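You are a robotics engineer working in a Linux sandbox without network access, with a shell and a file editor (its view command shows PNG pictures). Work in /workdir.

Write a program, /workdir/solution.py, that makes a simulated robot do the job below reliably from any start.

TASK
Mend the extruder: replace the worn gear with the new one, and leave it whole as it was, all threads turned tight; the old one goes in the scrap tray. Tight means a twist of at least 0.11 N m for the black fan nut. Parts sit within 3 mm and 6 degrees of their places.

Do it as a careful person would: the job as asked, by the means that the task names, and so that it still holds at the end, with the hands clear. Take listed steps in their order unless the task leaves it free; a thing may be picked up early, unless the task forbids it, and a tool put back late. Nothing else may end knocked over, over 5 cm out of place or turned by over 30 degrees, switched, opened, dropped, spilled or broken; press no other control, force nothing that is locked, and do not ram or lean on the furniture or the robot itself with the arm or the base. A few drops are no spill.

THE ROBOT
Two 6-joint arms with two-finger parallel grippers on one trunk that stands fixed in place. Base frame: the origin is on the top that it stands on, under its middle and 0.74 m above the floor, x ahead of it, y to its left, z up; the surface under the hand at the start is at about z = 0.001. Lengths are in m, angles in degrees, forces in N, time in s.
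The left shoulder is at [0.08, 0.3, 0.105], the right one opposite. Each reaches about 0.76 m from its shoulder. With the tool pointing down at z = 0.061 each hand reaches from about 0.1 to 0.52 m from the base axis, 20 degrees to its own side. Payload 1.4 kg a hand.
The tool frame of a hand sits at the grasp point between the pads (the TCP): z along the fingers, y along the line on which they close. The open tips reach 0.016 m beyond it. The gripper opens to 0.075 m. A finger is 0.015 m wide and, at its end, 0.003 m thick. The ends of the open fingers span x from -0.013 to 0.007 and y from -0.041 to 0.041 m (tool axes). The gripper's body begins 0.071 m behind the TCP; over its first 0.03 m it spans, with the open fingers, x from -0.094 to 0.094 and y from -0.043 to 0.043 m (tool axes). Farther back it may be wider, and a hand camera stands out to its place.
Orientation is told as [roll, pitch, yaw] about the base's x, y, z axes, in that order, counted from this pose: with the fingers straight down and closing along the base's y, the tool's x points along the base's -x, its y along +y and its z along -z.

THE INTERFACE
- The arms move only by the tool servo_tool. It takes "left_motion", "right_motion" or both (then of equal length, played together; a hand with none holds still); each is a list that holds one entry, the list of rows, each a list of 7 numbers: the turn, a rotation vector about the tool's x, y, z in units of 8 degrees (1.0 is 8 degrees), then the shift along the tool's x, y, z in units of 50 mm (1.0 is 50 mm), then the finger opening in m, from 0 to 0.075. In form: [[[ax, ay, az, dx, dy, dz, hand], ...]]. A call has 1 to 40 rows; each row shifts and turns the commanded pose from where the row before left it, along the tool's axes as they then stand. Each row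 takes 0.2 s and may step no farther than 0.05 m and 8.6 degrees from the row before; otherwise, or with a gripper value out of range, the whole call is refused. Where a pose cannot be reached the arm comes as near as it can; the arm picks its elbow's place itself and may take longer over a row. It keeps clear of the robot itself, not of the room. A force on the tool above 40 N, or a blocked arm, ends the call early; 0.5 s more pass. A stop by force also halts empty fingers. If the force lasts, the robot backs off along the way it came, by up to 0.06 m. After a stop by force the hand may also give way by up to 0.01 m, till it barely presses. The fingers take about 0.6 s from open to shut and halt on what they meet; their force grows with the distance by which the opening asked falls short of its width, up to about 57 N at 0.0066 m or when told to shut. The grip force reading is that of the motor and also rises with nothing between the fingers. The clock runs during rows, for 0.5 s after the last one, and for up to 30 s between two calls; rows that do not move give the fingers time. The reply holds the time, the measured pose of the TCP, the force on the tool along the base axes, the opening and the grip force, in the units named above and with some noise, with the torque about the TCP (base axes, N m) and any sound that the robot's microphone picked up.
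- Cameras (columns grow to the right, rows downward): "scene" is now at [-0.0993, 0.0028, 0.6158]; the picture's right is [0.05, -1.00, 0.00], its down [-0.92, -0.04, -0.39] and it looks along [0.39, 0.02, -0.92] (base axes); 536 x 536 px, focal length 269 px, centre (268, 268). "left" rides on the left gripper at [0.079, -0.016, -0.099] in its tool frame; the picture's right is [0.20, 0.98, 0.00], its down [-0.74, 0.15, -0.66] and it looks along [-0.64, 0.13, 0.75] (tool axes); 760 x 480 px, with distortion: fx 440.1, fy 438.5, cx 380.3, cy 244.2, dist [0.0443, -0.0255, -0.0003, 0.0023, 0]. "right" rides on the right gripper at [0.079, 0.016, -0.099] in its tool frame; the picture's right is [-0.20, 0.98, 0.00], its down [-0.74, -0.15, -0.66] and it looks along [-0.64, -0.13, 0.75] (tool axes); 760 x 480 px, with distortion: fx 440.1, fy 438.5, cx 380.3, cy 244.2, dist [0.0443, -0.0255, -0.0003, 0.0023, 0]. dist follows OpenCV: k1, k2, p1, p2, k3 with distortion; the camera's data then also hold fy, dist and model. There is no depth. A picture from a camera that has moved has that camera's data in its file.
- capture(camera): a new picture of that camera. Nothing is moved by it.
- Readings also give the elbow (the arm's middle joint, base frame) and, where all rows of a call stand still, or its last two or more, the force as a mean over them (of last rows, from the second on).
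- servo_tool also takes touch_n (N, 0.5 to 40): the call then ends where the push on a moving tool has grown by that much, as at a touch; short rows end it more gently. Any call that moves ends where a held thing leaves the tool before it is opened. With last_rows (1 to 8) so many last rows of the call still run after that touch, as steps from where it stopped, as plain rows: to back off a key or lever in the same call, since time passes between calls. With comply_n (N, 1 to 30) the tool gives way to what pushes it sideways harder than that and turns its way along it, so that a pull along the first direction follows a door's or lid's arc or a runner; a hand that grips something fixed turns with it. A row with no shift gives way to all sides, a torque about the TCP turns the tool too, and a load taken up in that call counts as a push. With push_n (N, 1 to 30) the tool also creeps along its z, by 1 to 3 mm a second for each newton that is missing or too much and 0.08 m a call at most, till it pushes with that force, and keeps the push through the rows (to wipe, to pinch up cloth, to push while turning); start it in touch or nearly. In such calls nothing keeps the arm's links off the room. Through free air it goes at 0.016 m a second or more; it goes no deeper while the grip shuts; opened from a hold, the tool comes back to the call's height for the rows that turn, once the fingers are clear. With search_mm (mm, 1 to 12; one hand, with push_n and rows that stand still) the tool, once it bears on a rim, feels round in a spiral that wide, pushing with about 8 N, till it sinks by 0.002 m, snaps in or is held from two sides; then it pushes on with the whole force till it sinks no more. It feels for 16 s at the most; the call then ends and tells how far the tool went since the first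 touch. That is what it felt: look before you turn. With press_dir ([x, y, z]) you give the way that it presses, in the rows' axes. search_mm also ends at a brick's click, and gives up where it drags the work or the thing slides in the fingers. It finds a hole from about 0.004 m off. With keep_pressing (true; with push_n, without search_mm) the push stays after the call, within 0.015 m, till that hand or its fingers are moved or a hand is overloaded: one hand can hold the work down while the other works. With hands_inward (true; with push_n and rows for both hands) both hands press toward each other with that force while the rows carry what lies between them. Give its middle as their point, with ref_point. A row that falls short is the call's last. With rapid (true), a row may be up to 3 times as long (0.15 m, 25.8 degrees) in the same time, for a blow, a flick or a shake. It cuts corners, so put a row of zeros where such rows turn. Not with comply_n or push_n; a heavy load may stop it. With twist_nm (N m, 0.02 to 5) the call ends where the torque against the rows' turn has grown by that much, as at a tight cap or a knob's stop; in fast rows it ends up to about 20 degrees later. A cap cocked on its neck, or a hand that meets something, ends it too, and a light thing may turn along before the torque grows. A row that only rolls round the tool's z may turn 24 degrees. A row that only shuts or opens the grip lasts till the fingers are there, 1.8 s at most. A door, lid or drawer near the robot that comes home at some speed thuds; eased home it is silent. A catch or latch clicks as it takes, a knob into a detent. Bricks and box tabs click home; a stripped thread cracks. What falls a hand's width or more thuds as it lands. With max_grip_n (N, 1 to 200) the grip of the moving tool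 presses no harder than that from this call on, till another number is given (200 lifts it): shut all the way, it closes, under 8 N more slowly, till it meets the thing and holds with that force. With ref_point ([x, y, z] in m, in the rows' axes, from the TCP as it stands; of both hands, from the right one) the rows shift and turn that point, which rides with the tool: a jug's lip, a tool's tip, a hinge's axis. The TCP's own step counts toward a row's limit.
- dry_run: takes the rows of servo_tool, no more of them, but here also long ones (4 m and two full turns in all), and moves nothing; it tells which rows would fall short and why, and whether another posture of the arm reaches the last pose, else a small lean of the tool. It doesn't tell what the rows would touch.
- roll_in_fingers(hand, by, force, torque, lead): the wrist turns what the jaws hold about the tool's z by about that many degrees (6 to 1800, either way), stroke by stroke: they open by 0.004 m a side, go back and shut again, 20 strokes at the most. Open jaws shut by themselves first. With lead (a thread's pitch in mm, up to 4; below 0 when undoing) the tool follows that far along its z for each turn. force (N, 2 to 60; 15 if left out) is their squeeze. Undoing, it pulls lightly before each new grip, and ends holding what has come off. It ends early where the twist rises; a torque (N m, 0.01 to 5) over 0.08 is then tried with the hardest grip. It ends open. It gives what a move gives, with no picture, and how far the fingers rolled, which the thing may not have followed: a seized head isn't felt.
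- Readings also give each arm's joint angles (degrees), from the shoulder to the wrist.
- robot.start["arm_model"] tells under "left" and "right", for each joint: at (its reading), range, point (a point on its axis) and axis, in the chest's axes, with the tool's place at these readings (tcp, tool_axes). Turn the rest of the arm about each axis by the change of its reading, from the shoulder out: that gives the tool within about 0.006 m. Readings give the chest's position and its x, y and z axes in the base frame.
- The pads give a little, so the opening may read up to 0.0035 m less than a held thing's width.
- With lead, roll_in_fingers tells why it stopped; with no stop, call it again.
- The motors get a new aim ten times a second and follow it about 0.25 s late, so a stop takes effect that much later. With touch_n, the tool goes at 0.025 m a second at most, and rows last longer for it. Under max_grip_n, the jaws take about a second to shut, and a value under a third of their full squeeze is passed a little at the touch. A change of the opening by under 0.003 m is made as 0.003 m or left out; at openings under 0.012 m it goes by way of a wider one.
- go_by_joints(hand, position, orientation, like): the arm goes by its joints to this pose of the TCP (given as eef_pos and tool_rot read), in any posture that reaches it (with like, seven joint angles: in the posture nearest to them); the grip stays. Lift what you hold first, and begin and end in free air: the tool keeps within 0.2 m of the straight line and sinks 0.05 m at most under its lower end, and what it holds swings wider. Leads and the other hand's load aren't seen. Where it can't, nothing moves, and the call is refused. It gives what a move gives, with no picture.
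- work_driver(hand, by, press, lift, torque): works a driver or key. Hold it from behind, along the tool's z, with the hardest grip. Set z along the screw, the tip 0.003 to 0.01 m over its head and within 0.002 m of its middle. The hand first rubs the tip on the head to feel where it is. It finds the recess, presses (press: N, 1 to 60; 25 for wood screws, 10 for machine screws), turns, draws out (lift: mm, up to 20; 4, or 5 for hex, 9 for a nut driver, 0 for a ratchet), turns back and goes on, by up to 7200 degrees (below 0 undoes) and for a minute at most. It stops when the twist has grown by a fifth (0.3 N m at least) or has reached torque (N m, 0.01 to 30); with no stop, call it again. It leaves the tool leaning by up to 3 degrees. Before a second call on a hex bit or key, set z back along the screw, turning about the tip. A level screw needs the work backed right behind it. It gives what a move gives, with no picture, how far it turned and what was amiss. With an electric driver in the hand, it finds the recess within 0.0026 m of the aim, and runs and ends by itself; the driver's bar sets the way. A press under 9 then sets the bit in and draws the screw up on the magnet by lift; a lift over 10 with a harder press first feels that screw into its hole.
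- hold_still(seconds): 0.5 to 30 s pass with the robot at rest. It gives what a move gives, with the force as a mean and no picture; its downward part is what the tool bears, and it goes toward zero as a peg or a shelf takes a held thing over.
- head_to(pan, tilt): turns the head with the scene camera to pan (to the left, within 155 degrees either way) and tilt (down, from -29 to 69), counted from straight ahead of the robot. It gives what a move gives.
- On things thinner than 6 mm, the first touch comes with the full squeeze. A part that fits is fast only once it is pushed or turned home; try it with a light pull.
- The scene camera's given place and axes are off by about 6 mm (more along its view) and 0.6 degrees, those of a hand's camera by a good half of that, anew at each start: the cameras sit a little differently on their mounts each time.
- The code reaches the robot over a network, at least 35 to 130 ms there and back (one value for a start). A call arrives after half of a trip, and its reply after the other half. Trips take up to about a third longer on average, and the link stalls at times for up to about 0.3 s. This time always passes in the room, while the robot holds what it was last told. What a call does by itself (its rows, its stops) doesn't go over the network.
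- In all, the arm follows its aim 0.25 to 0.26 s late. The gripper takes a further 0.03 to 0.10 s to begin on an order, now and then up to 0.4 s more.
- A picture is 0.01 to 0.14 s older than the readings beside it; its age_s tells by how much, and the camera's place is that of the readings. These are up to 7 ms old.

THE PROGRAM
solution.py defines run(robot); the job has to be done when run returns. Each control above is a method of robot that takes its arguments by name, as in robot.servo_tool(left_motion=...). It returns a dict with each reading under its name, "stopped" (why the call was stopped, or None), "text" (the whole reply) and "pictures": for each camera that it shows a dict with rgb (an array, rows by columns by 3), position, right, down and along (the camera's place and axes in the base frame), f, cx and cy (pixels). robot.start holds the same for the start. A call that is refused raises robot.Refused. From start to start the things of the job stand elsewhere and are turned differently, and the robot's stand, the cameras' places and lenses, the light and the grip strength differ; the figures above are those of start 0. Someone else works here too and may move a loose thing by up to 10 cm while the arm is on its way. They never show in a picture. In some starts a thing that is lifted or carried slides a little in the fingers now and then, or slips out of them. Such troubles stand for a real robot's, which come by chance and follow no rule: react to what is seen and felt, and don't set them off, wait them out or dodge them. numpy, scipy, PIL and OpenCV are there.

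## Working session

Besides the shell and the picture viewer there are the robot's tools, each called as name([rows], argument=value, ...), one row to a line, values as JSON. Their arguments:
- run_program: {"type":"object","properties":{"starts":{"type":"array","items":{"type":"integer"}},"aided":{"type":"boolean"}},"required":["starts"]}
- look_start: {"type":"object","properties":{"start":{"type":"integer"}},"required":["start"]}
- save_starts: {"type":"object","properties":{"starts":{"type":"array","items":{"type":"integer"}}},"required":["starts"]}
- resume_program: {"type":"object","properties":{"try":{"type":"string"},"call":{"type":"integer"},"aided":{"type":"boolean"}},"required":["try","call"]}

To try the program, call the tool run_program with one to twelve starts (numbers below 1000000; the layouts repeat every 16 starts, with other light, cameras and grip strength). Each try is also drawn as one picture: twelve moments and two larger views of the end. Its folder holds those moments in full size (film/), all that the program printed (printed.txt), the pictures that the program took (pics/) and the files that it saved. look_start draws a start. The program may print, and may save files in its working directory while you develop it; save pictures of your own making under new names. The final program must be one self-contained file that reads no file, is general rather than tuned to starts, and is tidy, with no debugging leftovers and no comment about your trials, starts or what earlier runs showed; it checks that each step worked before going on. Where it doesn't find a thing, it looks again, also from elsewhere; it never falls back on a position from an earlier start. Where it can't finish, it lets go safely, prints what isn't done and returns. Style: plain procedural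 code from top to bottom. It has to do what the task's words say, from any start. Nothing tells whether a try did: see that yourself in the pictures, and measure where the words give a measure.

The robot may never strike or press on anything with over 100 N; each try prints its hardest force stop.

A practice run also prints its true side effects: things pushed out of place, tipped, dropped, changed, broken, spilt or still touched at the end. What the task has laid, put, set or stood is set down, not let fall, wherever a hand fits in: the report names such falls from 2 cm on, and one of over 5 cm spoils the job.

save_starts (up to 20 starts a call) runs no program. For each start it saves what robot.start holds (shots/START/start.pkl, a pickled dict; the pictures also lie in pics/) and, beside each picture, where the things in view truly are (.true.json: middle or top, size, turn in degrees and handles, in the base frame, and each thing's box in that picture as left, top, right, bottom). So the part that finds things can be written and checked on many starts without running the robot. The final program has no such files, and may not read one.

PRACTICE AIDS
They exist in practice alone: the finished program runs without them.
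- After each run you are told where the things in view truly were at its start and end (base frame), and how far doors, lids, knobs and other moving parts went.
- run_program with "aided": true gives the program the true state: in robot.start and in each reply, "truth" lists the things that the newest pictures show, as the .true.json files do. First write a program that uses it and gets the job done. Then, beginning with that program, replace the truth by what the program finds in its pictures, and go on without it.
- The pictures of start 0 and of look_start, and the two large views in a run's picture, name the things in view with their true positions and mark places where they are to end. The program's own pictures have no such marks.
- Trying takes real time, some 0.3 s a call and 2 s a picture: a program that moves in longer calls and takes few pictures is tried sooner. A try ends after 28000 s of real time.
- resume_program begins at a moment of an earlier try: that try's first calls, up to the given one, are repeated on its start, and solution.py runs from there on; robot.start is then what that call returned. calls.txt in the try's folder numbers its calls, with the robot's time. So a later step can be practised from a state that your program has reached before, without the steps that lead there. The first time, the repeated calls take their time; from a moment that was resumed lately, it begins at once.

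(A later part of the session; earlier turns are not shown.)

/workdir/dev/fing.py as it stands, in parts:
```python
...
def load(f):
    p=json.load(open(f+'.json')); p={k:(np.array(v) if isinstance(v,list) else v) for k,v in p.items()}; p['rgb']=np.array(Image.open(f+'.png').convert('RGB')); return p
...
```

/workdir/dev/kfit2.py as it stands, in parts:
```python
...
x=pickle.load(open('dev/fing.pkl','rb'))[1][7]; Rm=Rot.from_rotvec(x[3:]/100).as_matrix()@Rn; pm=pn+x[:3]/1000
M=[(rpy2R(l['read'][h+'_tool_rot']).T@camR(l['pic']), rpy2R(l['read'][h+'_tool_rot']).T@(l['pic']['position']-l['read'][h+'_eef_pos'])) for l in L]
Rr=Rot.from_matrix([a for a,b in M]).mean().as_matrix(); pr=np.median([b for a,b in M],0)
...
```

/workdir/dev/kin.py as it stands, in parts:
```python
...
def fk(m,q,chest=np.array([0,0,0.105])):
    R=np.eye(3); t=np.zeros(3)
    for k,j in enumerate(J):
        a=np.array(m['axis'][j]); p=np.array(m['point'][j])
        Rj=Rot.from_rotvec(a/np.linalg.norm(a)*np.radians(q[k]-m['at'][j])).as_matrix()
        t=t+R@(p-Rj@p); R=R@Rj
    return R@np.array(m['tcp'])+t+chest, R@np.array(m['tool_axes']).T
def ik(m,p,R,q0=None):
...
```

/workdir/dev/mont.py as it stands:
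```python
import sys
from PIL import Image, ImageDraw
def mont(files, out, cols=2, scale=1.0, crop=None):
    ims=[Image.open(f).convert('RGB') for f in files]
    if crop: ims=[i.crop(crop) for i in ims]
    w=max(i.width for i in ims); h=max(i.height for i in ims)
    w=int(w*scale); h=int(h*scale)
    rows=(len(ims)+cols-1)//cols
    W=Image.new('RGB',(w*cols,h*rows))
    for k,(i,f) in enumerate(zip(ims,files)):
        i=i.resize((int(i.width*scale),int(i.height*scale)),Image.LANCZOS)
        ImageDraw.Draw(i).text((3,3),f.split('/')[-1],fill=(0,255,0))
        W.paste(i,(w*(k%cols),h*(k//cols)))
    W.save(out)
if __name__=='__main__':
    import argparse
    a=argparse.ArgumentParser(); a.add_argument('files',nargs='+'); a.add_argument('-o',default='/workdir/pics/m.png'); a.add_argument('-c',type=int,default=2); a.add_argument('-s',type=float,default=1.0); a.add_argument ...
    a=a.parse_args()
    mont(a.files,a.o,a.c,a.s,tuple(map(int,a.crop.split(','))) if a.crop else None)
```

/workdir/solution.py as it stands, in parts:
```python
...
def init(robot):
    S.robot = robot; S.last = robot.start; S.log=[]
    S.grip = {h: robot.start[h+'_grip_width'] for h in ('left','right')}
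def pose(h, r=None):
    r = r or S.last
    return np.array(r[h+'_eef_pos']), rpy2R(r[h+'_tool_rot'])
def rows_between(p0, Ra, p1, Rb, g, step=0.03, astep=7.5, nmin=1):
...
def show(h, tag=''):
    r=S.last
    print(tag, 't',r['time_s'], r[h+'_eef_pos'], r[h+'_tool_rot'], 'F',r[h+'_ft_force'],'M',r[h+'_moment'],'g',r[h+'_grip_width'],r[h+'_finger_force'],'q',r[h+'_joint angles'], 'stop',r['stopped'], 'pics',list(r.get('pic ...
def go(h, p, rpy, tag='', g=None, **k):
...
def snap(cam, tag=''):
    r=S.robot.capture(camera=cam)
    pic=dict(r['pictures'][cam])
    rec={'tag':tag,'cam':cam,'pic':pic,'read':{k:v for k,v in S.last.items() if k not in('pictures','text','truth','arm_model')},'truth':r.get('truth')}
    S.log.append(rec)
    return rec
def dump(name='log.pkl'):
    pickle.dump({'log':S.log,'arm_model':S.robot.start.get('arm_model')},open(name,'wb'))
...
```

```bash
cd /workdir
cat > dev/core.py <<'EOF'
from types import SimpleNamespace

import cv2
import numpy as np
from scipy.optimize import least_squares
from scipy.spatial.transform import Rotation

MM = 0.001
DEG = np.pi / 180
UP = np.array([0.0, 0.0, 1.0])
OPEN = 0.075

# The extruder, in its own frame: origin under the motor shaft at table level, metres.
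MAT = 0.002
STUDS = np.array([[0.016, -0.016], [-0.016, 0.016]])
GUARD_TOP = 0.113
NUT_TOP = 0.125

# The fingers, in the tool frame with the jaws shut: outer front edge and inner back edge.
TIP = 0.016
FINGER_FRONT = np.array([[5.6, 2.8, 15.2], [5.6, 7.5, -11], [5.7, 25.2, -53]]) * MM
FINGER_BACK = np.array([[-6.1, 0, 15.2], [-10.1, 0, 11], [-20, 0, -1], [-55.3, 2.7, -39]]) * MM

# Colour steps across an edge (inside minus outside); ANY takes every kind of step.
ANY, YELLOW, WOOD, RED, STEEL = np.array(
    [[0, 0, 0], [0.5, 0.5, -1], [0.8, 0.2, -0.7], [1, -0.6, -0.4], [-0.5, 0, 1]])

job = SimpleNamespace()


class Trouble(Exception):
    """A step did not work and could not be put right."""


# ---------------------------------------------------------------- poses

def pose(p=(0, 0, 0), rotvec=(0, 0, 0)):
    T = np.eye(4)
    T[:3, :3] = cv2.Rodrigues(np.array(rotvec, float))[0]
    T[:3, 3] = p
    return T


def inv(T):
    return np.linalg.inv(T)


def apply(T, points):
    return np.asarray(points) @ T[:3, :3].T + T[:3, 3]


def turn_of(T):
    return Rotation.from_matrix(T[:3, :3]).as_rotvec()


def shifted(T, d):
    return pose(d) @ T


def turned(T, rotvec, about):
    return pose(about, rotvec) @ pose(-np.asarray(about)) @ T


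def between(A, B, s):
    T = pose(rotvec=turn_of(B @ inv(A)) * s) @ A
    T[:3, 3] = A[:3, 3] + s * (B[:3, 3] - A[:3, 3])
    return T


def hand_pose(tip, yaw, lean=0.0):
    """Fingertips at tip, the camera looking along yaw, the fingers leaning forward from plumb."""
    return pose(tip, UP * yaw * DEG) @ pose(rotvec=(0, np.pi - lean * DEG, 0)) @ pose((0, 0, -TIP))


def tip_of(T):
    return apply(T, (0, 0, TIP))


# ---------------------------------------------------------------- arms

def make_arm(side):
    model = job.reply["arm_model"][side]
    used = [0, 1, 3, 4, 5, 6]
    chest = np.array(job.reply["chest position"])
    arm = SimpleNamespace(side=side, zero=np.array(model["at"])[used] * DEG, home=np.eye(4))
    arm.range = np.array(model["range"])[used] * DEG
    arm.points = np.array(model["point"])[used] + chest
    arm.axes = np.array(model["axis"])[used]
    arm.axes /= np.linalg.norm(arm.axes, axis=1, keepdims=True)
    arm.home[:3, :3] = Rotation.from_matrix(np.array(model["tool_axes"]).T).as_matrix()
    arm.home[:3, 3] = np.array(model["tcp"]) + chest
    arm.errors = np.zeros(16)
    arm.sightings = []
    arm.rest = None
    arm.opening = OPEN
    return arm


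def reading(arm, name):
    return np.array(job.reply[f"{arm.side}_{name}"])


def read_pose(arm):
    rot = Rotation.from_euler("xyz", reading(arm, "tool_rot"), degrees=True).as_rotvec()
    return pose(reading(arm, "eef_pos"), rot) @ pose(rotvec=(0, np.pi, 0))


def forward(arm, q):
    """The tool's pose at joint angles q, and its Jacobian."""
    T = np.eye(4)
    axes, points = [], []
    for axis, point, angle in zip(arm.axes, arm.points, q - arm.zero):
        axes.append(T[:3, :3] @ axis)
        points.append(apply(T, point))
        step = pose(rotvec=axis * angle)
        step[:3, 3] = point - step[:3, :3] @ point
        T = T @ step
    T = T @ arm.home
    return T, np.c_[np.cross(axes, T[:3, 3] - points), axes].T


def joints(arm, target):
    """Joint angles for a pose as the motors read it; None where the arm is too short."""
    out = apply(target, (-0.043, 0, -0.167)) - arm.points[0]
    heading = np.arctan2(out[1], out[0])
    roll = (np.arctan2(-target[1, 0], -target[0, 0]) - heading + np.pi) % (2 * np.pi) - np.pi
    q = np.array([heading * arm.axes[0, 2], 0.2, 1.5, 1.2, np.pi / 2, roll * arm.axes[5, 2]])
    for _ in range(25):
        T, jacobian = forward(arm, q)
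        miss = np.r_[target[:3, 3] - T[:3, 3], turn_of(target @ inv(T))]
        if np.abs(miss).max() < 1e-6:
            return q
        step = np.linalg.solve(jacobian.T @ jacobian + 1e-6 * np.eye(6), jacobian.T @ miss)
        q = q + step * min(1, 0.4 / np.abs(step).max())
    return None


def modelled(arm, q, errors):
    """Where the tool truly is, given joint offsets, sag and the offsets of base and tool."""
    dq = errors[:6].copy()
    sag = np.sin(np.cumsum(q[1:4])) - (0.2, 1, 0)
    dq[1:4] += errors[6:9] * sag
    T = pose(errors[9:12]) @ forward(arm, q + dq)[0] @ pose(errors[12:15])
    return turned(T, UP * errors[15], T[:3, 3])


def true_of(arm, read):
    q = joints(arm, read)
    if q is None:
        return read
    T = modelled(arm, q, arm.errors)
    if arm.rest is not None:
        place, fix = arm.rest
        T = between(T, fix @ T, np.exp(-np.sum((T[:3, 3] - place) ** 2) / 0.08 ** 2))
    return T


def read_of(arm, target):
    read = target
    for _ in range(4):
        read = read @ inv(true_of(arm, read)) @ target
    return read


def where(arm):
    return true_of(arm, read_pose(arm))


def slack(arm, target):
    """Degrees left to the nearest joint limit at a true pose; negative when out of reach."""
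    q = joints(arm, read_of(arm, target))
    if q is None:
        return -90.0
    return min((q - arm.range[:, 0]).min(), (arm.range[:, 1] - q).min(), q[2] - 25 * DEG) / DEG


def learn(arm, read, true):
    """Refit the arm's errors to all sightings; what is left of the newest holds near it."""
    arm.sightings.append((joints(arm, read), true))
    spread = np.r_[[2 * DEG] * 6, [1 * DEG] * 3, 8 * MM, 8 * MM, 4 * MM, [1.5 * MM] * 3, 1 * DEG]

    def misses(x):
        out = [x]
        for q, seen in arm.sightings[:5] + arm.sightings[5:][-10:]:
            T = modelled(arm, q, x * spread)
            out += [(tip_of(T) - tip_of(seen)) / (0.4 * MM), turn_of(T @ inv(seen)) / (0.2 * DEG)]
        return np.concatenate(out)

    arm.errors = least_squares(misses, arm.errors / spread, max_nfev=4).x * spread
    arm.rest = true[:3, 3], true @ inv(modelled(arm, arm.sightings[-1][0], arm.errors))


# ---------------------------------------------------------------- motion

def play(arm, path, **options):
    """Send the tool through read poses, as steps from the first one."""
    rows = []
    for before, after in zip(path, path[1:]):
        step = inv(before) @ after
        rows.append([*(turn_of(step) / (8 * DEG)).tolist(), *(step[:3, 3] / 0.05).tolist(),
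                     float(arm.opening)])
    for first in range(0, len(rows), 40):
        job.reply = job.robot.servo_tool(**{f"{arm.side}_motion": [rows[first:first + 40]]}, **options)
        if job.reply["stopped"]:
            break
    return job.reply["stopped"]


def steps(A, B, pace):
    return max(1, int(np.ceil(np.linalg.norm(B[:3, 3] - A[:3, 3]) / pace)),
               int(np.ceil(np.linalg.norm(turn_of(inv(A) @ B)) / (7 * DEG))))


def travel(arm, target, pace=0.025):
    """Swing through free air to a true pose, by joint angles, starting and ending gently."""
    start, end = read_pose(arm), read_of(arm, target)
    q0, q1 = joints(arm, start), joints(arm, end)
    if q1 is None:
        raise Trouble("a pose is out of the arm's reach")
    share = (1 - np.cos(np.linspace(0, np.pi, int(1.6 * steps(start, end, pace)) + 2))) / 2
    if play(arm, [forward(arm, q0 + s * (q1 - q0))[0] for s in share]):
        raise Trouble(f"the arm was stopped on its way: {job.reply['stopped']}")


def slide(arm, target, pace=0.004, start=None, **options):
    """Go straight to a true pose, from where the tool is or from where it was last sent."""
    A = where(arm) if start is None else start
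    n = steps(A, target, pace)
    path = [read_of(arm, between(A, target, k / n)) for k in range(n + 1)]
    return play(arm, path, **options)


def settle(arm, target, within=0.4 * MM, tries=6):
    """Correct the tool's place until the joints' friction leaves it on the target."""
    for attempt in range(tries):
        here = where(arm)
        miss = tip_of(target) - tip_of(here)
        twist = np.linalg.norm(turn_of(target @ inv(here)))
        if np.linalg.norm(miss * (1, 1, 0.6)) < within and twist < 0.6 * DEG:
            return True
        A, B = read_pose(arm), read_of(arm, between(here, target, 1 if attempt == 0 else 0.7))
        n = steps(A, B, 0.01)
        play(arm, [between(A, B, k / n) for k in range(n + 1)] + [B, B])
    return False


def grip(arm, opening, force=200):
    """Set the jaws; returns the opening that they reach."""
    arm.opening = opening
    play(arm, [np.eye(4)] * 2, max_grip_n=force)
    return float(reading(arm, "grip_width"))


# ---------------------------------------------------------------- pictures

def prepare(picture):
    view = SimpleNamespace(rgb=picture["rgb"], pose=np.eye(4))
    axes = np.column_stack([picture["right"], picture["down"], picture["along"]])
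    view.pose[:3, :3] = Rotation.from_matrix(axes).as_matrix()
    view.pose[:3, 3] = picture["position"]
    view.focal = np.array([picture["f"], picture.get("fy", picture["f"])])
    view.centre = np.array([picture["cx"], picture["cy"]]) - 0.5
    view.dist = np.array(picture.get("dist", np.zeros(5)), float)
    smooth = cv2.GaussianBlur(view.rgb.astype(np.float32), (0, 0), 0.8)
    view.slopes = [cv2.Sobel(smooth, -1, 1 - k, k, ksize=1) / 2 for k in (0, 1)]
    view.free = np.zeros(view.rgb.shape[:2], np.uint8)
    view.free[6:-4, 4:-4] = 1
    return view


def project(view, points):
    """Pixels of points given in the camera's frame."""
    depth = np.maximum(points[..., 2], 0.01)
    x, y = np.clip(points[..., 0] / depth, -1.5, 1.5), np.clip(points[..., 1] / depth, -1.5, 1.5)
    k1, k2, p1, p2, k3 = view.dist
    r2 = x * x + y * y
    gain = 1 + r2 * (k1 + r2 * (k2 + r2 * k3))
    bent = [x * gain + 2 * p1 * x * y + p2 * (r2 + 2 * x * x),
            y * gain + 2 * p2 * x * y + p1 * (r2 + 2 * y * y)]
    return np.stack(bent, -1) * view.focal + view.centre


def pixels(view, points):
    return project(view, apply(inv(view.pose), points))


def on_level(view, uv, z):
    """The points at height z that pixels show."""
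    matrix = np.array([[view.focal[0], 0, view.centre[0]], [0, view.focal[1], view.centre[1]], [0, 0, 1]])
    flat = cv2.undistortPoints(np.array(uv, float).reshape(-1, 1, 2), matrix, view.dist).reshape(-1, 2)
    rays = np.c_[flat, np.ones(len(flat))] @ view.pose[:3, :3].T
    return view.pose[:3, 3] + rays * (z - view.pose[2, 3]) / np.minimum(rays[:, 2:], -0.02)


def look(arm):
    """A picture of the hand's camera, with its true pose and the fingers masked out."""
    view = prepare(job.robot.capture(camera=arm.side)["pictures"][arm.side])
    view.read = view.pose @ inv(arm.told_mount)
    view.tool = true_of(arm, view.read)
    view.pose = view.tool @ arm.mount
    half = float(reading(arm, "grip_width")) / 2
    front = np.r_[FINGER_FRONT, FINGER_FRONT * (1, 0, 1)]
    for part in (np.r_[front[[0, 1, 3, 4]], FINGER_BACK[:3]], np.r_[front[[1, 2, 4, 5]], FINGER_BACK[2:]]):
        for sign in (1, -1):
            corners = project(view, apply(inv(arm.mount), (part + (0, half, 0)) * (1, sign, 1)))
            hull = cv2.convexHull(corners.round().astype(np.int32))
            cv2.fillConvexPoly(view.free, hull, 0)
            cv2.polylines(view.free, [hull], True, 0, 7)
    view.free[380:] = 0
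    return view


# ---------------------------------------------------------------- fitting edge models
# An edge model has a row for each point: place, direction (the inside lies to its left, seen
# from above) and colour step. A solid is (x, y, foot, top, radius) or (x, y, foot, top, hx, hy).

def line(a, b, n, colour=ANY):
    a, b = np.array(a, float), np.array(b, float)
    share = (np.arange(n) + 0.5) / n
    return np.c_[a + np.outer(share, b - a), np.tile(np.r_[(b - a) / np.linalg.norm(b - a), colour], (n, 1))]


def arc(centre, radius, n, colour=ANY, start=0, end=360):
    t = (start + (end - start) * (np.arange(n) + 0.5) / n) * DEG
    out = np.c_[np.cos(t), np.sin(t), 0 * t]
    return np.c_[centre + radius * out, np.sign(end - start) * np.cross(UP, out), np.tile(colour, (n, 1))]


def box(hx, hy, z, n, colour=ANY, inset=2 * MM):
    corners = np.array([[-hx, -hy, z], [hx, -hy, z], [hx, hy, z], [-hx, hy, z]])
    sides = []
    for a, b in zip(corners, np.roll(corners, -1, 0)):
        cut = inset * (b - a) / np.linalg.norm(b - a)
        sides.append(line(a + cut, b - cut, n, colour))
    return np.vstack(sides)


def flanks(centre, radius, foot, top, eye, n, colour=ANY):
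    """The two outlines of an upright cylinder as seen from eye."""
    to = eye[:2] - centre
    bearing, half = np.arctan2(to[1], to[0]), np.arccos(min(radius / np.linalg.norm(to), 1))
    right, left = (centre + radius * np.array([np.cos(t), np.sin(t)]) for t in (bearing + half, bearing - half))
    return np.r_[line([*right, foot], [*right, top], n, colour), line([*left, top], [*left, foot], n, colour)]


def moved(T, edges):
    return np.c_[apply(T, edges[:, :3]), edges[:, 3:6] @ T[:3, :3].T, edges[:, 6:]]


def hidden(points, eye, solids, skin=0.3 * MM):
    """Which points the solids hide from eye."""
    ray = eye - points + 1e-9
    out = np.zeros(len(points), bool)
    for x, y, foot, top, *size in solids:
        rel = points - (x, y, (foot + top) / 2)
        half = np.array([size[0], size[-1], (top - foot) / 2]) - skin
        ends = np.sort([(-half - rel) / ray, (half - rel) / ray], axis=0)
        enter, leave = ends[0].max(1), ends[1].min(1)
        if len(size) == 1:
            a, b = (ray[:, :2] ** 2).sum(1), (rel[:, :2] * ray[:, :2]).sum(1)
            root = np.sqrt(np.maximum(b * b - a * ((rel[:, :2] ** 2).sum(1) - half[0] ** 2), 0))
            enter, leave = np.maximum(enter, (-b - root) / a), np.minimum(leave, (-b + root) / a)
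        out |= leave > np.maximum(enter, 0)
    return out


def unmasked(view, uv):
    height, width = view.free.shape
    at = np.clip(uv.round(), 0, (width - 1, height - 1)).astype(int)
    return view.free[at[..., 1], at[..., 0]] > 0


def outline(view, T, edges):
    """Pixels of an edge model at pose T in the camera's frame, and their inward normals."""
    uv = project(view, apply(T, edges[:, :3]))
    along = project(view, apply(T, edges[:, :3] + 0.1 * MM * edges[:, 3:6])) - uv
    along /= np.linalg.norm(along, axis=1, keepdims=True) + 1e-12
    return uv, np.c_[along[:, 1], -along[:, 0]]


def contrast(view, uv, normals, colours):
    """How strongly each edge point's colour step shows at its row of trial pixels."""
    grid = uv.astype(np.float32)
    step = sum(cv2.remap(view.slopes[k], grid, None, cv2.INTER_LINEAR) * normals[:, None, k:k + 1]
               for k in (0, 1))
    signed = (step * colours[:, None]).sum(2)
    strength = np.where(colours.any(1)[:, None], signed, 0.6 * np.linalg.norm(step, axis=2))
    return np.maximum(strength, 0) * unmasked(view, uv)


def nearest_edges(view, uv, normals, colours, reach):
    """Distance along its normal from each point to the best edge near it, and that edge's strength."""
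    s = np.arange(-reach - 0.5, reach + 0.6, 0.5)
    r = contrast(view, uv[:, None] + s[:, None] * normals[:, None], normals, colours)
    peak = (r[:, 1:-1] >= r[:, :-2]) & (r[:, 1:-1] > r[:, 2:]) & (r[:, :-2] * r[:, 2:] > 0)
    merit = peak * np.sqrt(r[:, 1:-1]) * np.exp(-(s[1:-1] / reach) ** 2)
    i, k = np.arange(len(r)), merit.argmax(1) + 1
    a, b, c = r[i, k - 1], r[i, k], r[i, k + 1]
    return s[k] + 0.25 * (a - c) / np.minimum(a - 2 * b + c, -1e-6), b * (merit.max(1) > 0)


def fit(view, T, edges, spread, sweep=0, reaches=(5, 4, 3, 2, 2)):
    """Move a model, believed at T in the camera's frame, onto the picture's edges.

    spread is the doubt in its six freedoms (mm and degrees, model axes), sweep the pixels by which
    it may be off as a whole. Returns the pose and the share of the edges that were found.
    """
    spread = np.array(spread) * np.repeat([MM, DEG], 3)

    def at(x):
        return T @ pose(x[:3] * spread[:3], x[3:] * spread[3:])

    def slopes(x, uv):
        return np.stack([project(view, apply(at(x + 0.01 * e), edges[:, :3])) - uv for e in np.eye(6)], 2) / 0.01

    x = np.zeros(6)
    if len(edges) < 6:
        return T, 0.0
    if sweep:
        uv, normals = outline(view, T, edges)
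        span = np.arange(-sweep, sweep + 0.1, 1.5)
        offsets = np.stack(np.meshgrid(span, span), -1).reshape(-1, 2)
        few = slice(None, None, len(edges) // 200 + 1)
        merit = np.sqrt(contrast(view, uv[few, None] + offsets, normals[few], edges[few, 6:])).sum(0)
        J = slopes(x, uv).mean(0)
        x = J.T @ np.linalg.solve(J @ J.T + 0.1 * np.eye(2), offsets[merit.argmax()])
    for reach in reaches:
        uv, normals = outline(view, at(x), edges)
        off, strength = nearest_edges(view, uv, normals, edges[:, 6:], reach)
        J = np.einsum("nk,nkj->nj", normals, slopes(x, uv))
        dx = np.zeros(6)
        for _ in range(4):
            weight = np.clip(strength / 5, 0, 1) / (1 + ((off - J @ dx) / (reach / 4)) ** 2) / (reach / 3) ** 2
            dx = np.linalg.solve(J.T @ (J * weight[:, None]) + np.eye(6), J.T @ (weight * off) - x)
        x = x + dx
    found = (np.abs(off - J @ dx) < 0.8) & (strength > 1.2)
    return at(x), found.sum() / max(unmasked(view, uv).sum(), 0.3 * len(edges))


def visible(view, T, edges, solids):
    """The points of a model at true pose T that its solids leave in view."""
    return edges[~hidden(edges[:, :3], apply(inv(T), view.pose[:3, 3]), solids)]


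# ---------------------------------------------------------------- the hand and its camera

def finger_edges(opening):
    edges = []
    for sign in (1, -1):
        def side(points):
            return (np.array(points) + (0, opening / 2, 0)) * (1, sign, 1)
        front, back = side(FINGER_FRONT), side(FINGER_BACK)
        edges += [line(front[k], front[k + 1], n) for k, n in enumerate((14, 20))]
        edges += [line(back[k], back[k + 1], n) for k, n in enumerate((3, 8, 20))]
        edges.append(line(*side([[5.3 * MM, 0.5 * MM, TIP], [5.3 * MM, 2 * MM, TIP]]), 3))
    return np.vstack(edges)


def find_mount(arm):
    """Where the camera sits on the hand, from the outline of the open fingers."""
    job.reply = job.robot.hold_still(seconds=0.5)
    view = prepare(job.robot.capture(camera=arm.side)["pictures"][arm.side])
    arm.told_mount = inv(read_pose(arm)) @ view.pose
    centre = inv(arm.told_mount) @ pose(arm.told_mount[:3, 3])
    edges = moved(pose(-arm.told_mount[:3, 3]), finger_edges(float(reading(arm, "grip_width"))))
    best = 0
    for depth in (0, -5 * MM, 5 * MM):
        T, share = fit(view, shifted(centre, (0, 0, depth)), edges, (4, 4, 4, 0.3, 0.3, 0.3), 36, (12, 9, 6, 4, 3, 2, 2))
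        if share > best:
            best, arm.mount = share, pose(arm.told_mount[:3, 3]) @ inv(T)
    return best


# ---------------------------------------------------------------- the extruder

def guard_edges():
    """The top of the fan guard, about its middle."""
    middle = np.zeros(3)
    quarter = [arc(middle, r * MM, n, YELLOW, a, b) for r, n, a, b in
               ((3.8, 2, 65, 25), (5.95, 3, 22, 68), (10.25, 5, 78, 12), (12.45, 6, 10, 80), (16.7, 7, 82, 8))]
    for near, far in ((7 * MM, 9 * MM), (13.3 * MM, 15.5 * MM)):
        quarter += [line((near, -1.1 * MM, 0), (far, -1.1 * MM, 0), 2, YELLOW),
                    line((far, 1.1 * MM, 0), (near, 1.1 * MM, 0), 2, YELLOW)]
    quarter.append(arc((0.016, 0.016, 0), 2.25 * MM, 6, YELLOW, 360, 0))
    quarters = [moved(pose(rotvec=UP * k * np.pi / 2), np.vstack(quarter)) for k in range(4)]
    return np.vstack(quarters + [box(0.0205, 0.0205, 0, 10, YELLOW, MM)])


def plate_edges():
    return np.vstack([box(0.040, 0.0599, 0.0108, 16, WOOD, 6 * MM)]
                     + [arc((0, y, 0.0113), 4.25 * MM, 10, STEEL) for y in (0.048, -0.048)])


def sight_whole(arm, first=False):
    """Measure the hand's true pose against the assembled extruder."""
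    view = look(arm)
    solids = [(0, 0, 0.024, GUARD_TOP, 0.0205, 0.0205), (0, 0, 0.010, 0.024, 0.0255, 0.0255)]
    solids += [(*stud, GUARD_TOP, NUT_TOP, 0.0085) for stud in STUDS]
    pivot = pose(UP * GUARD_TOP)
    guard = visible(view, job.extruder, moved(pivot, guard_edges()), solids)
    T = inv(view.pose) @ job.extruder @ pivot
    T, share = fit(view, T, moved(inv(pivot), guard), (10, 10, 6, 3, 3, 3) if first else (3, 3, 3, 1, 1, 1), 75 if first else 24)
    view.pose = job.extruder @ pivot @ inv(T)
    both = np.r_[guard, visible(view, job.extruder, plate_edges(), solids)]
    T, share = fit(view, T, moved(inv(pivot), both), (1, 1, 1, 1, 1, 1), 0, (9, 6, 4, 3, 2, 2))
    seen = job.extruder @ pivot @ inv(T) @ inv(arm.mount)
    note("sight", share, (tip_of(seen) - tip_of(view.tool)) / MM, turn_of(seen @ inv(view.tool)) / DEG)
    draw(view, T, moved(inv(pivot), both))
    if share > 0.55:
        learn(arm, view.read, seen)
    return share > 0.55
EOF
cat > dev/dbg.py <<'EOF'

# ---- development helpers
import pickle, base64, os
np.set_printoptions(precision=2, suppress=True, linewidth=170)
DBG = SimpleNamespace(n=0, calls=0, views=[])
def note(*a):
    print(f"[{DBG.calls} {job.reply.get('time_s')}]", *[(round(float(x), 4) if isinstance(x, (float, np.floating)) else x) for x in a], flush=True)
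def draw(view, T, edges, colour=(0, 255, 0)):
    DBG.n += 1
    im = cv2.resize(view.rgb, None, fx=2, fy=2, interpolation=cv2.INTER_CUBIC)
    for u in project(view, apply(T, edges[:, :3])) * 2 + 0.5:
        cv2.circle(im, (int(round(u[0])), int(round(u[1]))), 1, colour, -1)
    cv2.imwrite(f"fit_{DBG.calls:04d}_{DBG.n:03d}.jpg", im[:760, 360:1160, ::-1])
def state(arm, tag=''):
    T = where(arm); r = job.reply
    note(tag, 'tip', (tip_of(T) - job.extruder[:3, 3]) / MM, 'rot', turn_of(T @ pose(rotvec=(0, -np.pi, 0))) / DEG, 'F', reading(arm, 'ft_force'), 'M', reading(arm, 'moment'), 'g', r[arm.side + '_grip_width'], r[arm.side + '_finger_force'], 'q', np.delete(reading(arm, 'joint angles'), 2), r['stopped'] or '',
         *[l for l in r['text'].split('\n') if not l.startswith(('left_', 'right_', 'chest', 'head', 'time_s', 'left joints', 'right joints'))])
class Counting:
    def __init__(s, robot): s.r = robot; s.start = robot.start; s.Refused = robot.Refused
    def __getattr__(s, k):
        f = getattr(s.r, k)
        def g(**kw):
            DBG.calls += 1
            r = f(**kw)
            if r.get('truth') is not None and k == 'capture': DBG.truth = r['truth']
            return r
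        return g
def truth(*names):
    for t in getattr(DBG, 'truth', []):
        if 'centre' in t and any(n in t['name'] for n in names): note('   truth', t['name'], (np.array(t['centre']) - job.extruder[:3, 3]) / MM, t['yaw'], t['tilt'])
def checkpoint():
    d = {k: v for k, v in vars(job).items() if k not in ('robot',)}
    d['reply'] = {k: v for k, v in job.reply.items() if k != 'pictures'}
    pickle.dump(d, open(f"state_{DBG.calls}.pkl", "wb")); note('checkpoint', DBG.calls)
def restore(robot):
    job.robot = Counting(robot); DBG.calls = RESUME_CALL
    vars(job).update(pickle.loads(base64.b64decode(RESUME_STATE)))
EOF
cat > dev/build.py <<'EOF'
import sys, base64
# build.py part1 part2 ... [run_dir call]
args=sys.argv[1:]; extra=''
if args[-1].isdigit():
    call=args.pop(); run=args.pop()
    extra=f"\nRESUME_CALL={call}\nRESUME_STATE={base64.b64encode(open(f'/workdir/runs/{run}/state_{call}.pkl','rb').read())!r}\n"
src=''.join(open(f'/workdir/dev/{a}.py').read()+'\n' for a in args)
open('/workdir/solution.py','w').write(src+extra); compile(src,'s','exec')
EOF
cat > dev/e4.py <<'EOF'
def run(robot):
    job.robot = Counting(robot); job.reply = robot.start
    g = [t for t in robot.start['truth'] if t['name'] == 'fan guard'][0]['centre']
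    job.extruder = pose((g[0], g[1] - 0.0005, 0))
    arm = job.arm = make_arm('left'); job.other = make_arm('right')
    E = job.extruder[:3, 3]
    travel(arm, hand_pose((0.37, 0.27, 0.16), -10, 15))
    travel(arm, hand_pose(E + (0, 0, 0.16), -20, 20))
    note('mount', find_mount(arm), (arm.mount - arm.told_mount)[:3, 3] / MM, turn_of(arm.mount @ inv(arm.told_mount)) / DEG)
    for k, (d, yaw, lean) in enumerate([((-0.01, 0, 0.15), -20, 5), ((0, 0, 0.145), 45, 0), ((0, 0, 0.145), -100, 0), ((-0.03, 0.02, 0.14), -40, 18), ((0, 0, 0.14), -30, 0)]):
        travel(arm, hand_pose(E + d, yaw, lean)); state(arm)
        sight_whole(arm, k == 0)
    note(arm.errors[:9] / DEG, arm.errors[9:15] / MM, arm.errors[15] / DEG)
    checkpoint()
    c = E + np.r_[STUDS[1], 0]
    grip(arm, 0.027)
    T = hand_pose(c + UP * 0.130, -30); travel(arm, T); settle(arm, T); state(arm); sight_whole(arm); settle(arm, T); state(arm)
    T = hand_pose(c + UP * 0.1165, -30); slide(arm, T); settle(arm, T); state(arm); sight_whole(arm); truth('nut')
    checkpoint()
    grip(arm, 0.0, 20); state(arm, 'shut'); look(arm)
    for k in range(7):
        job.reply = job.robot.roll_in_fingers(hand='left', by=-360, force=20, lead=-1.0)
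        state(arm, 'roll'); sight_whole(arm); truth('nut', 'guard')
        if reading(arm, 'grip_width') < 0.019: break
    checkpoint()
EOF
python3 dev/build.py core dbg e4; python3 - <<'EOF'
import pickle,time,numpy as np
exec(open('/workdir/dev/core.py').read())
job.reply=pickle.load(open('/workdir/shots/7/start.pkl','rb'))
for side in('left','right'):
    a=make_arm(side); t=time.time(); print(joints(a,read_pose(a))/DEG, reading(a,'joint angles'), time.time()-t)
    for yaw in (-150,-90,-45,0,45,90,150): 
        q=joints(a,hand_pose((.305,.018,.12),yaw,10)); print(yaw, None if q is None else (q/DEG).round(1), slack(a,hand_pose((.305,.018,.12),yaw,10)))
EOF
```

```text
[ 0.24440901 24.71325716 74.71266597 80.38192652 89.90334401  0.34397677] [ 0.3 24.7  0.  74.7 80.4 89.9  0.3] 0.0017728805541992188
-150 [ 50.8  23.1  73.1  85.4  80.1 -99.3] 2.58020343616452
-90 [ 50.2  22.8  73.7  75.8  83.6 -39.4] 12.174075929226555
-45 [48.9 22.7 73.9 73.4 90.7  3.8] 14.564132635094214
0 [47.7 22.8 73.6 76.8 97.4 47.3] 11.188883991457327
45 [ 47.2  23.   73.2  84.2 100.   92.3] 3.817407479726109
90 [ 47.8  23.2  73.   91.2  96.7 138.3] -20.268191480503933
150 [  49.6   23.3   73.    93.1   86.7 -160.6] -42.63789140424932
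[ 0.2484433  24.81879925 72.93131404 81.94083343 89.90351484  0.35350493] [ 0.2 24.9  0.  72.9 82.  89.9  0.3] 0.0009398460388183594
-150 [  53.    30.7   62.    96.5   86.1 -157.3] -39.26587237161518
-90 [ 51.4  30.7  61.9  95.2  96.2 141.8] -23.794734369972158
-45 [ 50.8  30.5  62.1  88.4 100.   95.9] -0.37247133807900845
0 [51.1 30.2 62.7 80.8 97.8 50.7] 7.217205264753926
45 [52.2 30.1 63.1 76.9 91.3  7.1] 11.050842509579956
90 [ 53.4  30.1  62.9  78.9  84.1 -36.2] 9.083193980283122
150 [ 54.1  30.4  62.2  88.4  80.1 -96. ] -0.3679063735325144
```

run_program(starts=[7], aided=true)

```text
start 7: the program ran to its end; ended at 289 s after 38 calls; force stops 0; side effects: ex nut1 is still touched; picture: runs/005_start7/film.png
truly, at the start (base frame, m): new gear middle [0.142, 0.067, 0.007], turned -25.0 degrees; extruder cover middle [0.305, 0.167, 0.082], turned -90.0 degrees; heat sink middle [0.305, 0.168, 0.091], turned -90.0 degrees; cooling fan middle [0.305, 0.168, 0.102], turned -90.0 degrees; fan guard middle [0.305, 0.168, 0.11], turned -90.0 degrees; black fan nut middle [0.321, 0.151, 0.119], turned -90.0 degrees; black fan nut middle [0.289, 0.184, 0.119], turned -90.0 degrees; scrap tray top [0.211, -0.078, 0.006], turned 84.0 degrees; stepper driver middle [0.37, -0.192, 0.014], turned -90.0 degrees; stepper driver middle [0.43, -0.192, 0.014], turned -90.0 degrees; plug-in relay middle [0.305, -0.193, 0.017], turned -90.0 degrees; stepper driver middle [0.37, -0.137, 0.014], turned -90.0 degrees; stepper driver middle [0.43, -0.137, 0.014], turned -90.0 degrees; plug-in relay middle [0.305, -0.138, 0.017], turned -90.0 degrees; processor module middle [0.22, -0.277, 0.009], turned -90.0 degrees; leaflet middle [0.619, -0.352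, 0.133], turned -90.0 degrees
truly, at the end (base frame, m): new gear middle [0.142, 0.067, 0.007], turned -25.0 degrees; extruder cover middle [0.305, 0.167, 0.082], turned -90.0 degrees; heat sink middle [0.305, 0.167, 0.091], turned -90.0 degrees; cooling fan middle [0.305, 0.167, 0.102], turned -90.0 degrees; fan guard middle [0.305, 0.167, 0.11], turned -90.0 degrees; black fan nut middle [0.321, 0.151, 0.119], turned -90.0 degrees; black fan nut middle [0.289, 0.183, 0.128], turned -173.0 degrees; scrap tray top [0.211, -0.078, 0.006], turned 84.0 degrees; stepper driver middle [0.37, -0.192, 0.014], turned -90.0 degrees; stepper driver middle [0.43, -0.192, 0.014], turned -90.0 degrees; plug-in relay middle [0.305, -0.193, 0.017], turned -90.0 degrees; stepper driver middle [0.37, -0.137, 0.014], turned -90.0 degrees; stepper driver middle [0.43, -0.137, 0.014], turned -90.0 degrees; plug-in relay middle [0.305, -0.138, 0.017], turned -90.0 degrees; processor module middle [0.22, -0.277, 0.009], turned -90.0 degrees; leaflet middle [0.619, -0.352, 0.133], turned -90.0 degrees
.02]
[28 114.9]    truth fan guard [  0.   -0.5 110. ] -90.0 0
[28 114.9]    truth black fan nut [ 16.  -16.5 119. ] -90.0 0
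[28 114.9]    truth black fan nut [-16.   15.5 120. ] -101.0 0
[29 152.1] roll tip [-16.43  16.58 118.23] rot [  0.65   0.04 -32.19] F [-0.6 -0.5 -0.4] M [ 0.03 -0.02 -0.01] g 0.0253 0.0 q [28.9  5.  97.1 76.2 90.8 -4.5]  fingers rolled: -360.0 strokes: 4
[30 152.1] sight 0.8389 [-0.15 -0.25  0.16] [-0.03  0.   -0.09]
[30 152.1]    truth fan guard [  0.   -0.5 110. ] -90.0 0
[30 152.1]    truth black fan nut [ 16.  -16.5 119. ] -90.0 0
[30 152.1]    truth black fan nut [-16.   15.5 121. ] -102.0 0
[31 190.4] roll tip [-16.62  16.61 119.32] rot [  0.79   0.29 -33.18] F [ 0.5  0.  -0.9] M [0.02 0.   0.01] g 0.0253 0.0 q [29.   5.2 96.7 76.6 90.9 -5.3]  fingers rolled: -360.0 strokes: 4
[32 190.4] sight 0.8333 [ 0.02 -0.32  0.03] [ 0.02 -0.02 -0.12]
[32 190.4]    truth fan guard [  0.   -0.5 110. ] -90.0 0
[32 190.4]    truth black fan nut [ 16.  -16.5 119. ] -90.0 0
[32 190.4]    truth black fan nut [-16.   15.5 122. ] -104.0 0
[33 226.9] roll tip [-16.41  15.19 120.26] rot [  1.02  -0.43 -33.8 ] F [0.8 0.  0.4] M [-0.04  0.01 -0.01] g 0.0253 0.0 q [29.5  4.7 96.9 76.2 91.2 -5.4]  fingers rolled: -360.0 strokes: 4
[34 226.9] sight 0.8431 [ 0.17  0.5  -0.06] [0.   0.06 0.09]
[34 226.9]    truth fan guard [  0.   -0.5 110. ] -90.0 0
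[34 226.9]    truth black fan nut [ 16.  -16.5 119. ] -90.0 0
[34 226.9]    truth black fan nut [-16.   15.5 122. ] -101.0 0
[35 265.4] roll tip [-16.94  16.52 121.13] rot [  1.36  -0.18 -34.71] F [-0.3 -0.3 -0.8] M [ 0.    0.02 -0.03] g 0.0253 0.0 q [29.7  4.8 96.7 76.6 91.5 -6.2]  fingers rolled: -360.0 strokes: 4
[36 265.4] sight 0.8267 [-0.03 -0.05 -0.08] [-0.02 -0.06  0.03]
[36 265.4]    truth fan guard [  0.   -0.5 110. ] -90.0 0
[36 265.4]    truth black fan nut [ 16.  -16.5 119. ] -90.0 0
[36 265.4]    truth black fan nut [-16.   15.5 123. ] -102.0 0
[37 289.0] roll tip [-16.48  14.64 126.76] rot [ 0.9  -2.09 75.03] F [ 0.4 -0.9 -0.2] M [0.05 0.01 0.  ] g 0.0154 16.0 q [ 19.4  -6.2 105.9  78.   92.2  93.4] it has come off its thread and is still held fingers rolled: -290.0 strokes: 3 stopped: it has come off its thread and is still held
[38 289.0] sight 0.9515 [0.07 0.72 0.33] [-0.24 -0.06  0.09]
[38 289.0]    truth fan guard [  0.   -0.5 110. ] -90.0 0
[38 289.0]    truth black fan nut [ 16.  -16.5 119. ] -90.0 0
[38 289.0]    truth black fan nut [-16.   15.5 128. ] -173.0 3
[38 289.0] checkpoint 38
```

```bash
cd /workdir; ls; ls dev runs; wc -l dev/*.py
```

```text
dev
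pics
runs
shots
solution.py
start0
dev:
ba1.py
ba7.pkl
build.py
core.py
dbg.py
e1.py
e2.py
e3.py
e4.py
fing.pkl
fing.py
fing2.py
fing3.py
fing4.py
kfit.py
kfit2.py
kin.py
lib0.py
mont.py
t1.py
vis0.py

runs:
002_start0
003_start0
004_start7
005_start7
   72 dev/ba1.py
    8 dev/build.py
  511 dev/core.py
   37 dev/dbg.py
   35 dev/e1.py
   43 dev/e2.py
   19 dev/e3.py
   25 dev/e4.py
   21 dev/fing.py
   60 dev/fing2.py
   58 dev/fing3.py
   55 dev/fing4.py
   30 dev/kfit.py
   29 dev/kfit2.py
   30 dev/kin.py
   54 dev/lib0.py
   19 dev/mont.py
   21 dev/t1.py
   74 dev/vis0.py
 1201 total
```

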